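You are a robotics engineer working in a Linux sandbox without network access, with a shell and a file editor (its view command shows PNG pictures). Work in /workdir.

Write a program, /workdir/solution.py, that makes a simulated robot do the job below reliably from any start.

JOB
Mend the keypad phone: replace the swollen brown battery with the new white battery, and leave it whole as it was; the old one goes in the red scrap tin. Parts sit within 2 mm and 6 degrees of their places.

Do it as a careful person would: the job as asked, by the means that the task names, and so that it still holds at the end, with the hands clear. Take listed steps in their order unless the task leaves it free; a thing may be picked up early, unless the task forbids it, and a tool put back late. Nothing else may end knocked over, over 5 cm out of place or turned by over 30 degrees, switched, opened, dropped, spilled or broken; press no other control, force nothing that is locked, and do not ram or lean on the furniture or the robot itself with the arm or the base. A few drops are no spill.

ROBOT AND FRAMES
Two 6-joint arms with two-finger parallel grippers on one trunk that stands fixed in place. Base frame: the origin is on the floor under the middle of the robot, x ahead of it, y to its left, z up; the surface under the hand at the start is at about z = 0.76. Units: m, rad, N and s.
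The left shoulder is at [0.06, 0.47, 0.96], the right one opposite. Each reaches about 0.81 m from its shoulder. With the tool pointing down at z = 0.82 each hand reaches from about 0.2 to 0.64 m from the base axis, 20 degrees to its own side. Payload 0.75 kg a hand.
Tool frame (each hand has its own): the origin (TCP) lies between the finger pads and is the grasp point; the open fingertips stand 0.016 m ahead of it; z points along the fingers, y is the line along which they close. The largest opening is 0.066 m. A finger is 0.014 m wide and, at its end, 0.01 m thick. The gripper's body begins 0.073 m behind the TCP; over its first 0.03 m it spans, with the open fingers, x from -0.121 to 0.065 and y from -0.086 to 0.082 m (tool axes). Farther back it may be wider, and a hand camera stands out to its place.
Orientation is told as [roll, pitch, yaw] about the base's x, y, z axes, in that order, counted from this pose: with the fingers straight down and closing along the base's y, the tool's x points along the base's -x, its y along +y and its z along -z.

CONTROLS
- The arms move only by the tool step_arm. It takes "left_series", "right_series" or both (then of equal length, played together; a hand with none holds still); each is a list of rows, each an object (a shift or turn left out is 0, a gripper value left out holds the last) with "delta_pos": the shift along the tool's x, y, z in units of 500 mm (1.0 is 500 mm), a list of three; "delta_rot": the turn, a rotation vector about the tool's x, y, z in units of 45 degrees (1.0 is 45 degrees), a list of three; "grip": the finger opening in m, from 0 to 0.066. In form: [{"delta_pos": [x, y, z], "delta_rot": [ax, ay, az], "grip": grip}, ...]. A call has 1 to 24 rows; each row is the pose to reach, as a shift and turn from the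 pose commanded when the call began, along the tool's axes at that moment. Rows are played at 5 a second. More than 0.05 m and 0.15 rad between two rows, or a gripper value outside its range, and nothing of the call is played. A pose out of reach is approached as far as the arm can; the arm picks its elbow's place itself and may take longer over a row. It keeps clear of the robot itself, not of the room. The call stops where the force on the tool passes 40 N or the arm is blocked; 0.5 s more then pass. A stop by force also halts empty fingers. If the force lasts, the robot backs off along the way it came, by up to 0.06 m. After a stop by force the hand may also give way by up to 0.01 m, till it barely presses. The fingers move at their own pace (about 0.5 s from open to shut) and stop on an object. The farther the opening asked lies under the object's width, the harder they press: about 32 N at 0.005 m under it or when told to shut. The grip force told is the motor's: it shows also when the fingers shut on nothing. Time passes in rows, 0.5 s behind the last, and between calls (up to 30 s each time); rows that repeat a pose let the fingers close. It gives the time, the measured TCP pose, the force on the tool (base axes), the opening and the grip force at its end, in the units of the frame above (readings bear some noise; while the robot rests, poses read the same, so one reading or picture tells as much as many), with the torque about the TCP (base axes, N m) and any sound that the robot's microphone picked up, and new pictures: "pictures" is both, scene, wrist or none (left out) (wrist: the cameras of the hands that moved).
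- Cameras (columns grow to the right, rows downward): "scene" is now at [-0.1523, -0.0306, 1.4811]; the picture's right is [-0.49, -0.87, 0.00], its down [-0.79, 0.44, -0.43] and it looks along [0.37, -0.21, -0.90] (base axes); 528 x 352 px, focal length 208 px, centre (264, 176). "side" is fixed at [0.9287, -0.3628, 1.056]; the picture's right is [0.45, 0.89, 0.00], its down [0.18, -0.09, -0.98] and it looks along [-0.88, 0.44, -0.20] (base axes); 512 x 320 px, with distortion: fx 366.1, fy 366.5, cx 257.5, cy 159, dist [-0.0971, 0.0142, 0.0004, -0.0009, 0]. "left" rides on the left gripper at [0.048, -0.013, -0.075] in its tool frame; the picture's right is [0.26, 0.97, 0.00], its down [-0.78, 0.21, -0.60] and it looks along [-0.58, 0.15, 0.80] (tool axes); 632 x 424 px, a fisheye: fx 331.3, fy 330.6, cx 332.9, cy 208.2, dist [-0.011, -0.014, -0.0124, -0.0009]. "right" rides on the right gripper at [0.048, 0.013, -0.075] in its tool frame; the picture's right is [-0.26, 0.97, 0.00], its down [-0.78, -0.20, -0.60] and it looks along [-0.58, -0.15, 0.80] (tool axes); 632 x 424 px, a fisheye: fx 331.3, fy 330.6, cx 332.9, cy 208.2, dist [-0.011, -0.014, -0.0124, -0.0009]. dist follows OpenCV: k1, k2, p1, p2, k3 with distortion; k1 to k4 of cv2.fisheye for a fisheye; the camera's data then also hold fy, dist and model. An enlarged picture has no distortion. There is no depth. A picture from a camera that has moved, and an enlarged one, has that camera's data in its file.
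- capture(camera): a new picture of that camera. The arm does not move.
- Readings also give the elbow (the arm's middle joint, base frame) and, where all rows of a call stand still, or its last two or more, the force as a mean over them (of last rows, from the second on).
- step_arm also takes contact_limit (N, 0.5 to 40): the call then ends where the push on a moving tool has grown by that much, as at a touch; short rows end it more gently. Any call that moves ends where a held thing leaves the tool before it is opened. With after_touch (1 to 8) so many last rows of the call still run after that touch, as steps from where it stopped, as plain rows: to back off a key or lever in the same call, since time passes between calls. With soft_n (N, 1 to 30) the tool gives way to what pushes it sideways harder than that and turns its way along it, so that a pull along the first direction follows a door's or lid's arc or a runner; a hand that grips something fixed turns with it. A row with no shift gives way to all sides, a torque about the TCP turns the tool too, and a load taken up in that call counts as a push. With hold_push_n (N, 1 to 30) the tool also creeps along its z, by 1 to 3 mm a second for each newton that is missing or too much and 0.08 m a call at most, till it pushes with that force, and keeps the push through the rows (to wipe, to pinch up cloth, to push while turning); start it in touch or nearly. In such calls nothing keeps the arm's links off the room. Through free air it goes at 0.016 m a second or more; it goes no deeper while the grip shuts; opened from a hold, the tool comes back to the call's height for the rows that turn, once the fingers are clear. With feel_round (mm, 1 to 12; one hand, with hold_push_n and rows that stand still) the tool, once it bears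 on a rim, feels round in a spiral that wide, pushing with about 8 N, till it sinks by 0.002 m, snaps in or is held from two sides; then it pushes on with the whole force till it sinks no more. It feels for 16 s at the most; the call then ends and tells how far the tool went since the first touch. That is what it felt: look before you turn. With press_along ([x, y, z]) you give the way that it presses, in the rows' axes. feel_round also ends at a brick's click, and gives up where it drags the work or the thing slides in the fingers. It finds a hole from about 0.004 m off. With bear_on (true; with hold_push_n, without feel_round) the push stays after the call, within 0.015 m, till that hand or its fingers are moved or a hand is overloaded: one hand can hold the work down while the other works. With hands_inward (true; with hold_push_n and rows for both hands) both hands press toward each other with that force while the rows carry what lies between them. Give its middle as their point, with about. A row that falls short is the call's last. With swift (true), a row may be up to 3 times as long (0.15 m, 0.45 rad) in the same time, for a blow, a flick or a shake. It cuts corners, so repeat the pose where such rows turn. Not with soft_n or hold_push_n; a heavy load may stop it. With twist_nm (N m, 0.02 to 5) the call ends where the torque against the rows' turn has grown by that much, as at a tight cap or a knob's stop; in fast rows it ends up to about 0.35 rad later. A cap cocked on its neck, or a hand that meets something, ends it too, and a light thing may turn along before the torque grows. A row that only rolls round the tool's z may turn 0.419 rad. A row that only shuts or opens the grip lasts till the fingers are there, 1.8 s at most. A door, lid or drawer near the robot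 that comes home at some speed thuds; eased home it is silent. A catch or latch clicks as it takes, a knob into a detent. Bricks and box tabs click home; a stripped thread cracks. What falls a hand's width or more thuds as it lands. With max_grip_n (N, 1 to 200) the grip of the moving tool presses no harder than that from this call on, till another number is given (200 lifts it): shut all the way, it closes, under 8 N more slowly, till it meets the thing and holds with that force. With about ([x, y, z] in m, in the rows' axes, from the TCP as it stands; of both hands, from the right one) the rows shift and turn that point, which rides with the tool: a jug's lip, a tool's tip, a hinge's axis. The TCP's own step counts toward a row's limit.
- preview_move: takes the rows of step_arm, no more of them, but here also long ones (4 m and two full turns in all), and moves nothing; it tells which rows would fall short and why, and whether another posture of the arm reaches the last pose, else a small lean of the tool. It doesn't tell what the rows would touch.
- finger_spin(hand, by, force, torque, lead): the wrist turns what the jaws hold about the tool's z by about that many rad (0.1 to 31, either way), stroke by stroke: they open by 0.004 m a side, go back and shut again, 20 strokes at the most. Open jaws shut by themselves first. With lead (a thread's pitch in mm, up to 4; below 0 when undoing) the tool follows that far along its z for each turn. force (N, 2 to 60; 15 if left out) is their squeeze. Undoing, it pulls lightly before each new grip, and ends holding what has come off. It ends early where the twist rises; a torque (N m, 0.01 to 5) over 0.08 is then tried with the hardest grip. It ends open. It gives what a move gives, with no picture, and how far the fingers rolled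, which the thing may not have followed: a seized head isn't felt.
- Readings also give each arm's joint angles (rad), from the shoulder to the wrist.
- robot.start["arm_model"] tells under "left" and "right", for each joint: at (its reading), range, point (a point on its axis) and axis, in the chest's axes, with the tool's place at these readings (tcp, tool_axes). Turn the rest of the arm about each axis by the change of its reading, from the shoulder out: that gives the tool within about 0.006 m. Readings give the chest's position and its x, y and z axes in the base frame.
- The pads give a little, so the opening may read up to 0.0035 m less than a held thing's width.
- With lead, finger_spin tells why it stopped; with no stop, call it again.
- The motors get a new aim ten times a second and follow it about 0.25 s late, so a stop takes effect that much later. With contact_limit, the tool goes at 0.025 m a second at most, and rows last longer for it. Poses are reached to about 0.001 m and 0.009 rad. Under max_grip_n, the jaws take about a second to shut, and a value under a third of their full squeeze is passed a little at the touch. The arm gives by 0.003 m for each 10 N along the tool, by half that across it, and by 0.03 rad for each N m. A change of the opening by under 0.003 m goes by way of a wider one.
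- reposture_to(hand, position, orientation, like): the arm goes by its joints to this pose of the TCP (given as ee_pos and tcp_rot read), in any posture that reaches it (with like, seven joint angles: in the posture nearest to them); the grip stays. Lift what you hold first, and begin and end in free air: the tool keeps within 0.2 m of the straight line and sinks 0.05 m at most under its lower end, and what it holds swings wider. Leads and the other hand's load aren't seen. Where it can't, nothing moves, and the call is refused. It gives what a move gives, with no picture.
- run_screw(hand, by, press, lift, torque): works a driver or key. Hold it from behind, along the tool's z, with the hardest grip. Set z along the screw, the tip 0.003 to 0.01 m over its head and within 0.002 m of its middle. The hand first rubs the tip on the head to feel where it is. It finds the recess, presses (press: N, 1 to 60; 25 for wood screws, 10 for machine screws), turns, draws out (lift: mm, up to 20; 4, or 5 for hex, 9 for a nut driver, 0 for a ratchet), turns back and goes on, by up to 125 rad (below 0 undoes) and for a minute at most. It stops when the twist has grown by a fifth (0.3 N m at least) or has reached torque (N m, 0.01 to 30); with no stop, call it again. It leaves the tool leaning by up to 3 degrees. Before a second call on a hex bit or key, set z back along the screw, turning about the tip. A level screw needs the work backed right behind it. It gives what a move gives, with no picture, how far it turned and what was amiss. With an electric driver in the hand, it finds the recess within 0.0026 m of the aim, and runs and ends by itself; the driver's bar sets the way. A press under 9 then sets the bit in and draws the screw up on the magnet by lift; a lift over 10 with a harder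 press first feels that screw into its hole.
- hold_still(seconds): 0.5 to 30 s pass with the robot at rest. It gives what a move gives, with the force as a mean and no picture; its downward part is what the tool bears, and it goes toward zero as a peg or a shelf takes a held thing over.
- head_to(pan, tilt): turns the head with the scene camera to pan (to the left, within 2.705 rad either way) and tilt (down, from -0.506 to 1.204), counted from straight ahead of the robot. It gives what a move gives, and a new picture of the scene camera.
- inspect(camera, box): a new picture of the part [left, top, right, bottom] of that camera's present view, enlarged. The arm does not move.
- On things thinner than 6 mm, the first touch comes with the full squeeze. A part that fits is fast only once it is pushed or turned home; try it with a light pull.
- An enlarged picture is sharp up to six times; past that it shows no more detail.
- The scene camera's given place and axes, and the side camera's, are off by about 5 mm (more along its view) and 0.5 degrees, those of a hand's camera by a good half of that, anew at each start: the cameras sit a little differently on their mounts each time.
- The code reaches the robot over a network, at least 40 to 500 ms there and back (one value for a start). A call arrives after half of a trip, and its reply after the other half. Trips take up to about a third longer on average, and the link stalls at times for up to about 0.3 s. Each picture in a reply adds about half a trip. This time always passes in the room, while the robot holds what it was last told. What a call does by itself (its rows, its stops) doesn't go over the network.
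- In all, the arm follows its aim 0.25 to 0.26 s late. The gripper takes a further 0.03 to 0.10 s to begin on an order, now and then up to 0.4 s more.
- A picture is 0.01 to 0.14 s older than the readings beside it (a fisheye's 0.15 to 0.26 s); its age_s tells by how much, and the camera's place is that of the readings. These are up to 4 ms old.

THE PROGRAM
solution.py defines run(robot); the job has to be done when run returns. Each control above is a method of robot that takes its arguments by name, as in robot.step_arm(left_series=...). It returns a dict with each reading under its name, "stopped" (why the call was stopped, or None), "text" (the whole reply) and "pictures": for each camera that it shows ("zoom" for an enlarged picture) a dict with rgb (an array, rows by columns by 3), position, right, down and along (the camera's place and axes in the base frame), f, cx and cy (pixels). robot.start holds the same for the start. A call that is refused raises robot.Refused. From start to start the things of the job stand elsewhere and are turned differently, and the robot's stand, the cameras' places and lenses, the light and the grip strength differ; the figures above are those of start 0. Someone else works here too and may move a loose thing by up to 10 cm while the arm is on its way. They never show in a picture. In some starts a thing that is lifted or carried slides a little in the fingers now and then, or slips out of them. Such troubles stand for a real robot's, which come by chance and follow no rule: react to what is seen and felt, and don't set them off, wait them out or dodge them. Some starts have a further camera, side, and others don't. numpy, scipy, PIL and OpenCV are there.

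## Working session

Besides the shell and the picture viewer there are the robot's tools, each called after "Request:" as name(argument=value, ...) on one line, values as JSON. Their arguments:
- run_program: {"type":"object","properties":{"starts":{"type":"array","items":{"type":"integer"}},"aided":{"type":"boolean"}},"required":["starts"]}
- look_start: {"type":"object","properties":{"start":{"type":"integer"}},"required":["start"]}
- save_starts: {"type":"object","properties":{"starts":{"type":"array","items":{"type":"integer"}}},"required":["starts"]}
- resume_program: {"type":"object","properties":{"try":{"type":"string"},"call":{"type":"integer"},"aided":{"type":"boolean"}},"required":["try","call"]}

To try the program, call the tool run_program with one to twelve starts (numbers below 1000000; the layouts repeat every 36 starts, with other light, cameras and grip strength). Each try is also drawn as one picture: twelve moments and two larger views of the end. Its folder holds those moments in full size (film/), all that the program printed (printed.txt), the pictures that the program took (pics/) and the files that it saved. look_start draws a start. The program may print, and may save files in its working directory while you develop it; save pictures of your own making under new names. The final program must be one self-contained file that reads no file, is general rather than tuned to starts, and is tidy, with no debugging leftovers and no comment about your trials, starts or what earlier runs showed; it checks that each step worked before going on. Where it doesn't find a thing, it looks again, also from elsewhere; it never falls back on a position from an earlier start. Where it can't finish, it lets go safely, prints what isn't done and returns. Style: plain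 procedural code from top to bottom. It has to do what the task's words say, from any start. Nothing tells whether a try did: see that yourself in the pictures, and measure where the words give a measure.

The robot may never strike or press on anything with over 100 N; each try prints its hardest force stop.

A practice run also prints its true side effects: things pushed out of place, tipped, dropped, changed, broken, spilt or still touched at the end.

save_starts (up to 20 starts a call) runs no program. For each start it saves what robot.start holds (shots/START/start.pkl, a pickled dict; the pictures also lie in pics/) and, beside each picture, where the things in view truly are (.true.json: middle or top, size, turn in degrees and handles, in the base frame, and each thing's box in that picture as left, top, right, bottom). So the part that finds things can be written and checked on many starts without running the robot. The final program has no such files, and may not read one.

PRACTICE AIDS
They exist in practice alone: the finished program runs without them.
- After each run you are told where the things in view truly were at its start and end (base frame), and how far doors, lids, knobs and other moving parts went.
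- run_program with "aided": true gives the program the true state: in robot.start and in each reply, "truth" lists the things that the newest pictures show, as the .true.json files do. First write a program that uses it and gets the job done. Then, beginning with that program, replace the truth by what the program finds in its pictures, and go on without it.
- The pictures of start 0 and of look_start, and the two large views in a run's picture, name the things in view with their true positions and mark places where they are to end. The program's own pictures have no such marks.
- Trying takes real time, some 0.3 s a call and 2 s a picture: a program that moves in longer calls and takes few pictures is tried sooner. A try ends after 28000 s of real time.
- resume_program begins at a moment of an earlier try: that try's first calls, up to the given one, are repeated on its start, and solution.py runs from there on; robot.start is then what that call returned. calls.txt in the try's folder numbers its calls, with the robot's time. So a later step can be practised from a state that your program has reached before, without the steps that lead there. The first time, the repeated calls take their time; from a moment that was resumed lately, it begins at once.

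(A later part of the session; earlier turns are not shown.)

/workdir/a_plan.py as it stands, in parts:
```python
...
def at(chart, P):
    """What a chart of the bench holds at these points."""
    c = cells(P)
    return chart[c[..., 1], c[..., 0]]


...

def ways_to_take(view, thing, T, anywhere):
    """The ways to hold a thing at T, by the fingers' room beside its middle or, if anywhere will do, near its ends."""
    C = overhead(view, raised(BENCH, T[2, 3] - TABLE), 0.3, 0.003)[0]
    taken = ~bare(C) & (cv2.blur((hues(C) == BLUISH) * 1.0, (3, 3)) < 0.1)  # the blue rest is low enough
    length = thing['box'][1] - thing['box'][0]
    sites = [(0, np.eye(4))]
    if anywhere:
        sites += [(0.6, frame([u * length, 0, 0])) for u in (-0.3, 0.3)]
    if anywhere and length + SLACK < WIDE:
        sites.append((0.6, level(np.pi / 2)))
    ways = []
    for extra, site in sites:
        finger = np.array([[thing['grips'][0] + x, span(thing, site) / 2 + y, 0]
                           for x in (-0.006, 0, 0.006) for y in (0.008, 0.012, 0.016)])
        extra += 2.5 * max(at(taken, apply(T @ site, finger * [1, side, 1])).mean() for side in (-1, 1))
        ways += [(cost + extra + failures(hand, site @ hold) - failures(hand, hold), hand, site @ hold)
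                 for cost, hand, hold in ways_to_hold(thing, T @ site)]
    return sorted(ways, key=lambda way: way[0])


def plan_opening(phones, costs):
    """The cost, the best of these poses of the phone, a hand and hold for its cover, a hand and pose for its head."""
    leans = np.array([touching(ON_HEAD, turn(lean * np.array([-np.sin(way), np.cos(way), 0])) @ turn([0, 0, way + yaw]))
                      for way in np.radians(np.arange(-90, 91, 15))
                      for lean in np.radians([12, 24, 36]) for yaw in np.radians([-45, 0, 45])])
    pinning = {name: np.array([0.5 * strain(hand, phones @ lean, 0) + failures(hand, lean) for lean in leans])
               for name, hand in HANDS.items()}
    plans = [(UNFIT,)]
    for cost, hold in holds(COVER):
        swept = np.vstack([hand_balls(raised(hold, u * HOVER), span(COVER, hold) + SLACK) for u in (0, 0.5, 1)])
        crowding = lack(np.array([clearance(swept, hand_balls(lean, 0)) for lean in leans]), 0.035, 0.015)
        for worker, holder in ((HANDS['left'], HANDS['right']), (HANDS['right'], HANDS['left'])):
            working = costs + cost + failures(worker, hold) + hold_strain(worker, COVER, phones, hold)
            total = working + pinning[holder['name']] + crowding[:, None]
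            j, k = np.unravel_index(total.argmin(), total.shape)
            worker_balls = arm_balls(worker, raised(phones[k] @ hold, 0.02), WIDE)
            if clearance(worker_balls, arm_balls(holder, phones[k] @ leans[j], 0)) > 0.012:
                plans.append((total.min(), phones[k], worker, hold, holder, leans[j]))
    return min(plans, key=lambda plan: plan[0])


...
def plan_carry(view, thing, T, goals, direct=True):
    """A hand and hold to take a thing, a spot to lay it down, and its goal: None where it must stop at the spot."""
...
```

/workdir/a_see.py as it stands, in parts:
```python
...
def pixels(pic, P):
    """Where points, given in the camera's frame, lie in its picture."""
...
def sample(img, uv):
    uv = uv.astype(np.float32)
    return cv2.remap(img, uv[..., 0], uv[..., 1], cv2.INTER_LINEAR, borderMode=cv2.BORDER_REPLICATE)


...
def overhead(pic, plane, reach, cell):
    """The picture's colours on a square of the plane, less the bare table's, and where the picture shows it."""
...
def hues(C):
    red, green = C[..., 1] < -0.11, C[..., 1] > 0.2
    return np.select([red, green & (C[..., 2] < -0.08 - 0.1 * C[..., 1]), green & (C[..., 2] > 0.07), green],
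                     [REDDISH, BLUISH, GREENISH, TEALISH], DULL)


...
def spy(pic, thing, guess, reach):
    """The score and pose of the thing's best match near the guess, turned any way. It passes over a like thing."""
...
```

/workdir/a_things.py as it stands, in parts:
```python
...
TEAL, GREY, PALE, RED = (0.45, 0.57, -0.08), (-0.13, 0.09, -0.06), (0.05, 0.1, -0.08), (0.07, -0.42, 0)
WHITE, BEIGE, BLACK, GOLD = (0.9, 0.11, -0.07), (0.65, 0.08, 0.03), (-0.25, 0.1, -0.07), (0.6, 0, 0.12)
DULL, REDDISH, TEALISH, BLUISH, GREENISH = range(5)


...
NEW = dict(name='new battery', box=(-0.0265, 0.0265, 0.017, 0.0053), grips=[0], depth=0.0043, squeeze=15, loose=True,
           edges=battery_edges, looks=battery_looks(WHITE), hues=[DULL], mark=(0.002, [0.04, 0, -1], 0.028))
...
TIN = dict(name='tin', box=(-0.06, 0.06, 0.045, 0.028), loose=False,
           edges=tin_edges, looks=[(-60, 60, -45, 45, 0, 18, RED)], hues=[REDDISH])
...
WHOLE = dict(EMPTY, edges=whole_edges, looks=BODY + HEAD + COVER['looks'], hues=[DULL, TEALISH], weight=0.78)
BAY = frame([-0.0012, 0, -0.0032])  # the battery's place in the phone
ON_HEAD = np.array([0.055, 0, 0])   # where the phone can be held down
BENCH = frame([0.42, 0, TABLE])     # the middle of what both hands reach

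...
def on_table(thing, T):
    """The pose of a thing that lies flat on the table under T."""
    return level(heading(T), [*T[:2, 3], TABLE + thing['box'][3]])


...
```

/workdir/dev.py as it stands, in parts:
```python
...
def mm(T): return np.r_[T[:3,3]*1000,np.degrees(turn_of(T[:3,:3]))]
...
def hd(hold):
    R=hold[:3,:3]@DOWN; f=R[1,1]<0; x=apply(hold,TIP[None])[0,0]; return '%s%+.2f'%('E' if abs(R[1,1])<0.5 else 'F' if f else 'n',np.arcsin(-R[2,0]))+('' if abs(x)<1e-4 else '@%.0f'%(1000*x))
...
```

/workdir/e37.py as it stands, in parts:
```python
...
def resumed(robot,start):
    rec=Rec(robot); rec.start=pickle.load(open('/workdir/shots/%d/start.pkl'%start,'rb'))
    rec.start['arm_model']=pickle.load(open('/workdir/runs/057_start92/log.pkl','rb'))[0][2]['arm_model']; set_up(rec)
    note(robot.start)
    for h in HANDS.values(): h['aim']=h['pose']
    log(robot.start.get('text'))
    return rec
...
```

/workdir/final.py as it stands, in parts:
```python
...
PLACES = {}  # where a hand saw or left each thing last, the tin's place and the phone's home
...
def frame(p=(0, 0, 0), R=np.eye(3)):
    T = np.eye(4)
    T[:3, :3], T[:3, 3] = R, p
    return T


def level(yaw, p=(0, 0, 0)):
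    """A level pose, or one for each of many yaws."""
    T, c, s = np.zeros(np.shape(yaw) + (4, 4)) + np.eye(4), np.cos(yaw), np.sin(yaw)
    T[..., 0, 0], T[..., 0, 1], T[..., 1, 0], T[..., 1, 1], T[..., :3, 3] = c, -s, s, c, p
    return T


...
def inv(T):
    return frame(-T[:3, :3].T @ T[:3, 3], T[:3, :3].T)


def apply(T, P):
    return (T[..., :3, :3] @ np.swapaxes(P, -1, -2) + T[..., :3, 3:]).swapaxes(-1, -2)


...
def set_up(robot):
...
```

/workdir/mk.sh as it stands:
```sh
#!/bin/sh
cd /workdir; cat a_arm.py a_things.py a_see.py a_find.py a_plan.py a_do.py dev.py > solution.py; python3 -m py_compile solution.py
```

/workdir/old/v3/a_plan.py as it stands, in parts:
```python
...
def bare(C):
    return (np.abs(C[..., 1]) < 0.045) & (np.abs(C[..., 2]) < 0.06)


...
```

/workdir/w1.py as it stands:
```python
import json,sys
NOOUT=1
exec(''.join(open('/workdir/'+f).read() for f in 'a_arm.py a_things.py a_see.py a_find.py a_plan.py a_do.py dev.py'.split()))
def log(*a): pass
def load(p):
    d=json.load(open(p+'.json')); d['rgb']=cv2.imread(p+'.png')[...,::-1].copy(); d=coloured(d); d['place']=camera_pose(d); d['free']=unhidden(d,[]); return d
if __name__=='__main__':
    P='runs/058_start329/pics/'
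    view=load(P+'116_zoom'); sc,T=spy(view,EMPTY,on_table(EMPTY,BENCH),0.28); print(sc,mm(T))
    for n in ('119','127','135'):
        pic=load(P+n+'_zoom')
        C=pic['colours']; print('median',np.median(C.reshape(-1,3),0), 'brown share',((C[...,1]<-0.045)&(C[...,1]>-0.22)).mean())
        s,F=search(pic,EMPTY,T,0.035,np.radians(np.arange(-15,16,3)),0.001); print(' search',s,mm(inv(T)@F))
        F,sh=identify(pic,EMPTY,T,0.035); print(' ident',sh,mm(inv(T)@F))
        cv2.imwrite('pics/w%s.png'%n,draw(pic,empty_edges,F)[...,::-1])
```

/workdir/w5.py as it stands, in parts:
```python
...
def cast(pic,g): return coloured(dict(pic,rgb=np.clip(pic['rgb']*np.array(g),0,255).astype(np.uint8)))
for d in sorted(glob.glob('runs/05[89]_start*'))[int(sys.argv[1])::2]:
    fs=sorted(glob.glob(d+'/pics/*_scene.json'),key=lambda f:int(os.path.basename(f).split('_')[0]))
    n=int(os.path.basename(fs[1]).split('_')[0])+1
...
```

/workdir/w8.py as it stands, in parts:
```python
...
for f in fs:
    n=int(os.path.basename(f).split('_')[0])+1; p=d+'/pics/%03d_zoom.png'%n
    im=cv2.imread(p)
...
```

View /workdir/pics/m.png

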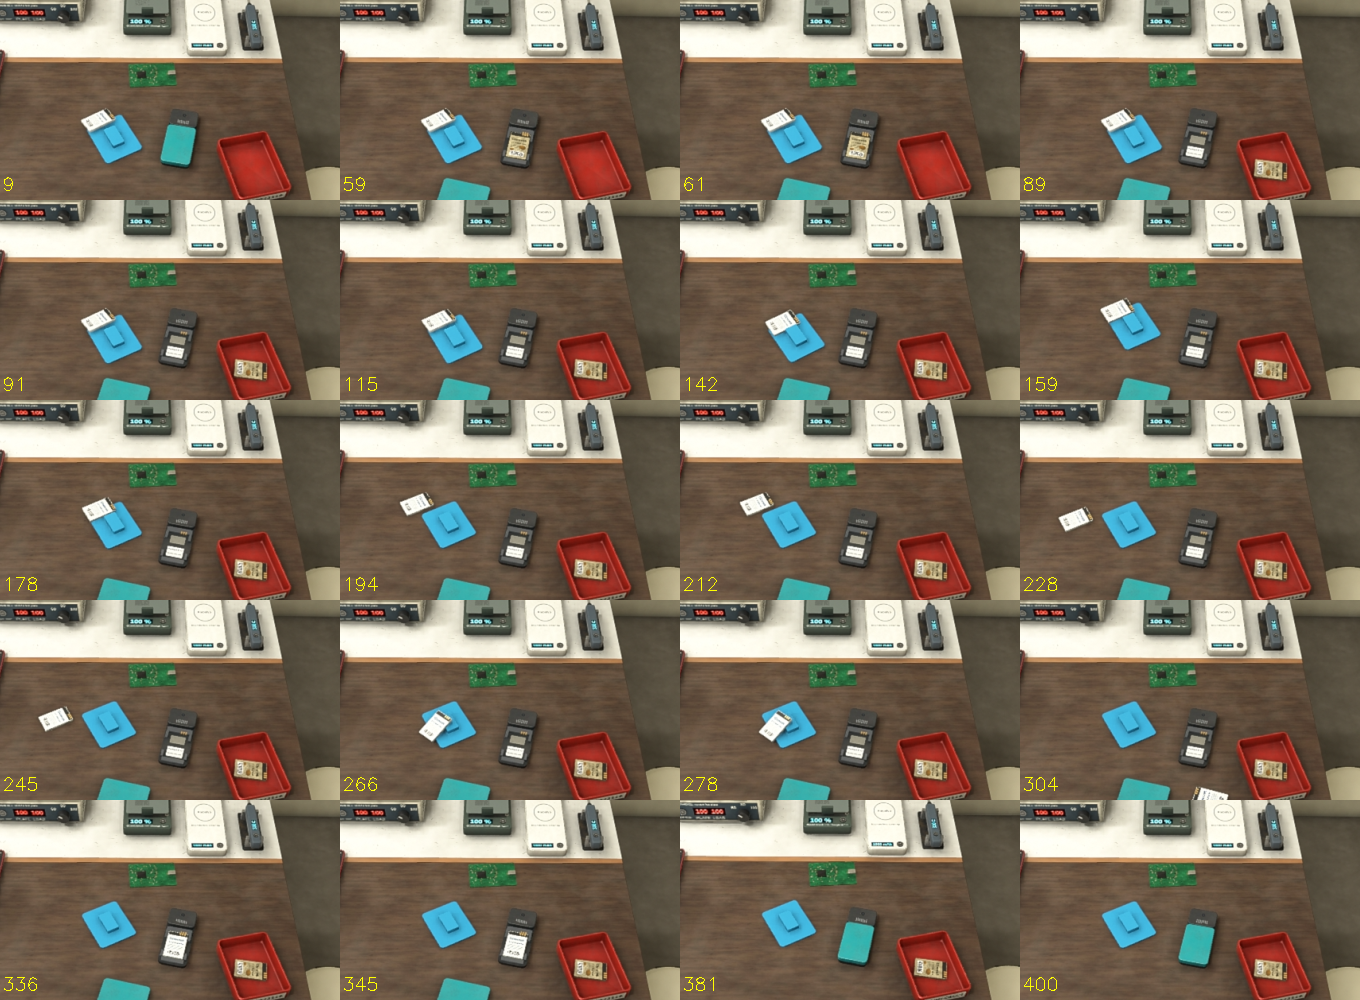

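```bash
cd /workdir; for r in $(ls -d runs/*_start9 runs/*_start45 runs/*_start81); do echo == $r; grep -E "plan new|plan drag|SETBACK" $r/out.txt | cut -c1-140 | head -9; done; python3 - <<'EOF'
import json,numpy as np
for s in range(36):
    T={}
    for cam in('scene','left','right','side'):
        try: j=json.load(open(f'/workdir/shots/{s}/pics/000_{cam}.true.json'))
        except Exception: continue
        for t in (j if isinstance(j,list) else j['things']): T[t['name']]=t
    r,b=T.get('battery rest'),T.get('new white battery')
    if s==0: print(r)
    if r and b and 'centre' in b:
        d=np.subtract(b['centre'],r['centre'])[:2]; a=np.radians(r['yaw']); l=np.array([[np.cos(a),np.sin(a)],[-np.sin(a),np.cos(a)]])@d
        if np.linalg.norm(d)<0.085: print(s,np.round(l*1000),b['centre'][2],b['tilt'],(b['yaw']-r['yaw']+180)%360-180)
EOF
```

```text
== runs/035_start9
SETBACK the phone is not where it was
SETBACK the phone is not where it was
   plan new battery stop 0.744 left n-0.15 [275. -45. -12.] direct 0.14 left n-0.30
== runs/041_start45
SETBACK practice drop
SETBACK practice drop
SETBACK practice drop
SETBACK the old battery lies otherwise than it seemed
   plan new battery stop 0.348 left n-0.00 [290.  15. -57.] direct 0.57 left n-0.30
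SETBACK the cover is not where it was
== runs/048_start81
   plan new battery stop 0.54 left n-0.15 [275. -60. -57.] direct 0.80 left n-0.30
SETBACK the cover is not where it was
{'name': 'battery rest', 'centre': [0.295, 0.046, 0.766], 'size': [0.07, 0.086, 0.012], 'yaw': -96.0, 'tilt': 0, 'foot_top_z': [0.76, 0.772], 'box': [276, 213, 321, 233]}
3 [-49. -47.] 0.765 8 60.0
4 [-20. -55.] 0.766 6 59.0
6 [27. 47.] 0.766 7 -10.0
7 [ 36. -28.] 0.767 7 79.0
9 [-8. 47.] 0.766 10 -85.0
11 [-54.  -4.] 0.765 5 120.0
14 [-36. -62.] 0.765 5 149.0
18 [-60. -30.] 0.765 4 -49.0
26 [  3. -34.] 0.771 16 -22.0
28 [36. 58.] 0.765 6 -154.0
30 [ 25. -55.] 0.765 8 -84.0
31 [39. 10.] 0.769 12 106.0
35 [  5. -37.] 0.77 15 -137.0
```

```bash
cd /workdir; P=runs/058_start333/pics; ls $P | grep png | sort -n | sed -n 38,62p | tr '\n' ' '; cat > w9.py <<'EOF'
from w1 import *
pic=load('runs/058_start333/pics/336_zoom')
outs=[]
for z in (0.7625,0.772):
    pl=level(0,[0.427,0.069,z]); s=np.arange(-80,80,0.25)/1000; x,y=np.meshgrid(s,s)
    uv=pixels(pic,apply(inv(pic['place'])@pl,np.dstack([-y,-x,0*x])))
    im=sample(pic['rgb'],uv).copy(); im[::40]=im[::40]//2; im[:,::40]=im[:,::40]//2; outs.append(im)
C,_=overhead(pic,level(0,[0.427,0.069,0.765]),0.1,0.002); print(np.median(C[hues(C)==BLUISH],0))
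cv2.imwrite('pics/w.png',np.hstack(outs)[...,::-1])
EOF
python3 w9.py
```

```text
103_zoom.png 105_zoom.png 107_zoom.png 110_zoom.png 114_scene.png 115_zoom.png 118_zoom.png 120_zoom.png 122_zoom.png 124_zoom.png 127_zoom.png 129_zoom.png 131_zoom.png 133_zoom.png 135_zoom.png 141_scene.png 142_zoom.png 144_zoom.png 148_zoom.png 150_zoom.png 158_scene.png 159_zoom.png 162_zoom.png 164_zoom.png 166_zoom.png [ 0.55  0.52 -0.19]
```

View /workdir/pics/w.png

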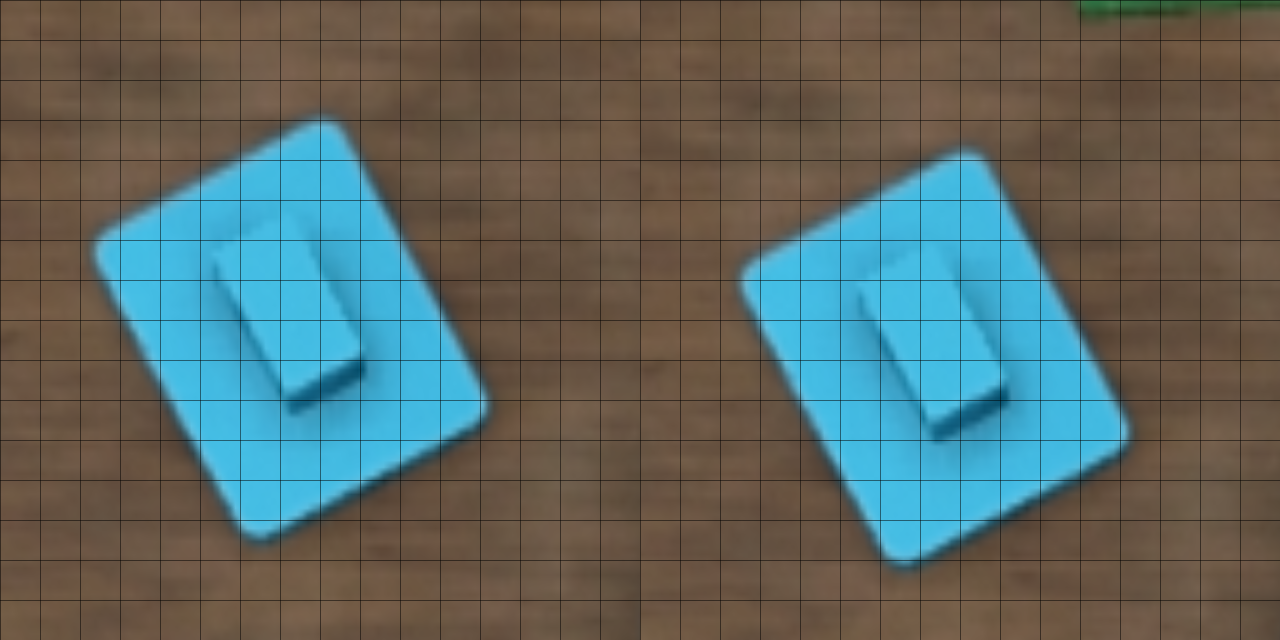

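```bash
cd /workdir; cp a_plan.py old/a_plan_v11.py; python3 - <<'EOF'
def rep(f,a,b):
    s=open(f).read(); assert s.count(a)==1,(f,a,s.count(a)); open(f,'w').write(s.replace(a,b))
rep('/workdir/a_things.py','''(-0.25, 0.1, -0.07), (0.6, 0, 0.12)
''','''(-0.25, 0.1, -0.07), (0.6, 0, 0.12)
BLUE = (0.55, 0.52, -0.19)
''')
rep('/workdir/a_things.py','''EMPTY = dict(name='phone\'''','''REST = dict(name='rest', box=(-0.043, 0.043, 0.035, 0.003), looks=[(-43, 43, -35, 35, 0, 3, BLUE)], hues=[BLUISH])
EMPTY = dict(name='phone\'''')
rep('/workdir/a_things.py','''BENCH = frame(''','''BLOCK = (0.0205, 0.011)             # half the length and width of the block in the middle of the flat battery rest
BENCH = frame(''')
rep('/workdir/a_plan.py','''    taken = ~bare(C) & (cv2.blur((hues(C) == BLUISH) * 1.0, (3, 3)) < 0.1)  # the blue rest is low enough
''','''    on_rest = cv2.blur((hues(C) == BLUISH) * 1.0, (3, 3)) > 0.1
    rest = spy(view, REST, on_table(REST, T), 0.1)[1]

    def crowding(P):
        on_block = (np.abs(apply(inv(rest), P)[:, :2]) < BLOCK).all(1)
        return np.where(at(on_rest, P), 2 * on_block, at(~bare(C), P)).mean()

''')
rep('/workdir/a_plan.py','''max(at(taken, apply(T @ site, finger * [1, side, 1])).mean() for side in (-1, 1))''',
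'''max(crowding(apply(T @ site, finger * [1, side, 1])) for side in (-1, 1))''')
EOF
cat > w10.py <<'EOF'
from w1 import *
import w1,glob,os
class R: start=pickle.load(open('runs/057_start92/log.pkl','rb'))[0][2]
set_up(R)
new=ways_to_take
src=open('old/a_plan_v11.py').read(); src=src[src.index('def ways_to_take'):src.index('def plan_opening')]
exec(src,w1.__dict__); old=w1.ways_to_take
for d in sorted(glob.glob('runs/05[89]_start*')+glob.glob('runs/0[34][5-9]_start*'))[int(sys.argv[1])::2]:
    st=int(d.split('start')[1])
    if st%36 not in(3,4,6,7,9,11,14,18,26,28,30,31,35): continue
    fs=sorted(glob.glob(d+'/pics/*_scene.json'),key=lambda f:int(os.path.basename(f).split('_')[0]))
    try: n=int(os.path.basename(fs[1]).split('_')[0])+1; view=load(d+'/pics/%03d_zoom'%n)
    except Exception: continue
    PLACES['tin']=spy(view,TIN,on_table(TIN,BENCH),0.28)[1]; phone=spy(view,WHOLE,on_table(WHOLE,BENCH),0.28)[1]
    T=spy(view,NEW,on_table(NEW,BENCH),0.28)[1]; s,rest=spy(view,REST,on_table(REST,T),0.1); row='%2d %s rest %.2f %s'%(st%36,d[5:],s,mm(inv(rest)@T)[[0,1,5]].round())
    for f in(old,new):
        w1.ways_to_take=f; hand,hold,spot,goal=plan_carry(view,NEW,T,(phone@BAY)[None]); row+=' | %s %s %s'%(hand['name'],hd(hold),'spot' if goal is None else 'direct')
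    print(row,flush=True)
EOF
export OMP_NUM_THREADS=1; python3 w10.py 0 > o0.txt & python3 w10.py 1 > o1.txt; wait; cat o0.txt o1.txt | sort -n
```

```text
 3 048_start75 rest 0.92 [  45.  -51. -120.] | left E+0.30 spot | left E+0.30 spot
 3 058_start327 rest 0.92 [-45.  52.  60.] | left E-0.30 spot | left E-0.30 spot
 4 048_start76 rest 0.86 [  52.  -21. -123.] | left n-0.45 direct | left n-0.45 direct
 4 058_start328 rest 0.86 [  53.  -20. -120.] | left n-0.00 spot | left n-0.00 spot
 6 048_start78 rest 0.84 [-49.  26. 171.] | left n-0.00 spot | left n-0.00 spot
 6 058_start330 rest 0.83 [ 51. -26.  -9.] | left n-0.00 spot | left n-0.00 spot
 7 048_start79 rest 0.73 [-25. -38.  78.] | left n+0.15 direct | left n+0.15 direct
 7 058_start331 rest 0.74 [-24. -38.  78.] | left n+0.15 direct | left n+0.15 direct
 9 048_start81 rest 0.83 [ 51.   9. -84.] | left n-0.15 spot | left n-0.00@-16 spot
 9 058_start333 rest 0.84 [-50.  -9.  96.] | left n-0.30 direct | left n-0.00@-16 spot
11 049_start83 rest 0.90 [ -3.  55. 123.] | left F+0.15 direct | left F+0.15 direct
11 058_start335 rest 0.90 [ -2.  55. 120.] | left F+0.15 direct | left F+0.15 direct
14 048_start50 rest 0.88 [ 60. -42. -30.] | left n+0.30 spot | left n+0.30 spot
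14 049_start50 rest 0.89 [ 60. -42. -30.] | left n+0.30 spot | left n+0.30 spot
14 049_start86 rest 0.90 [ 61. -38. -27.] | left n+0.30 spot | left n+0.30 spot
14 059_start338 rest 0.91 [-62.  39. 153.] | left n+0.15 spot | left n+0.15 spot
18 049_start90 rest 0.95 [ 30. -60. 135.] | left n-0.15 direct | left n-0.15 direct
18 059_start342 rest 0.95 [ 31. -60. 135.] | left n-0.15 direct | left n-0.15 direct
```

```bash
cd /workdir; ./mk.sh; cat sm.sh
```

```text
#!/bin/sh
# one-line story of each run
for r in "$@"; do echo "== $r"; grep "^[a-zS]\|heard\|plan \|left the tool\|force on" runs/$r/out.txt | grep -v "^eye\|call .* stopped in" | sed 's/  */ /g; s/step_arm //g; s/ call / /; s/\[[^]]*\]//g; s/^ plan / /; s/open_phone/OPEN/; s/scrap_old_battery/SCRAP/; s/fit_new_battery/FIT/; s/close_phone/CLOSE/; s/heard: //; s/ battery//; s/right /R/g; s/left /L/g' | cut -c1-90 | head -60 | awk '{printf "%s;", $0} END {print ""}'; done
```

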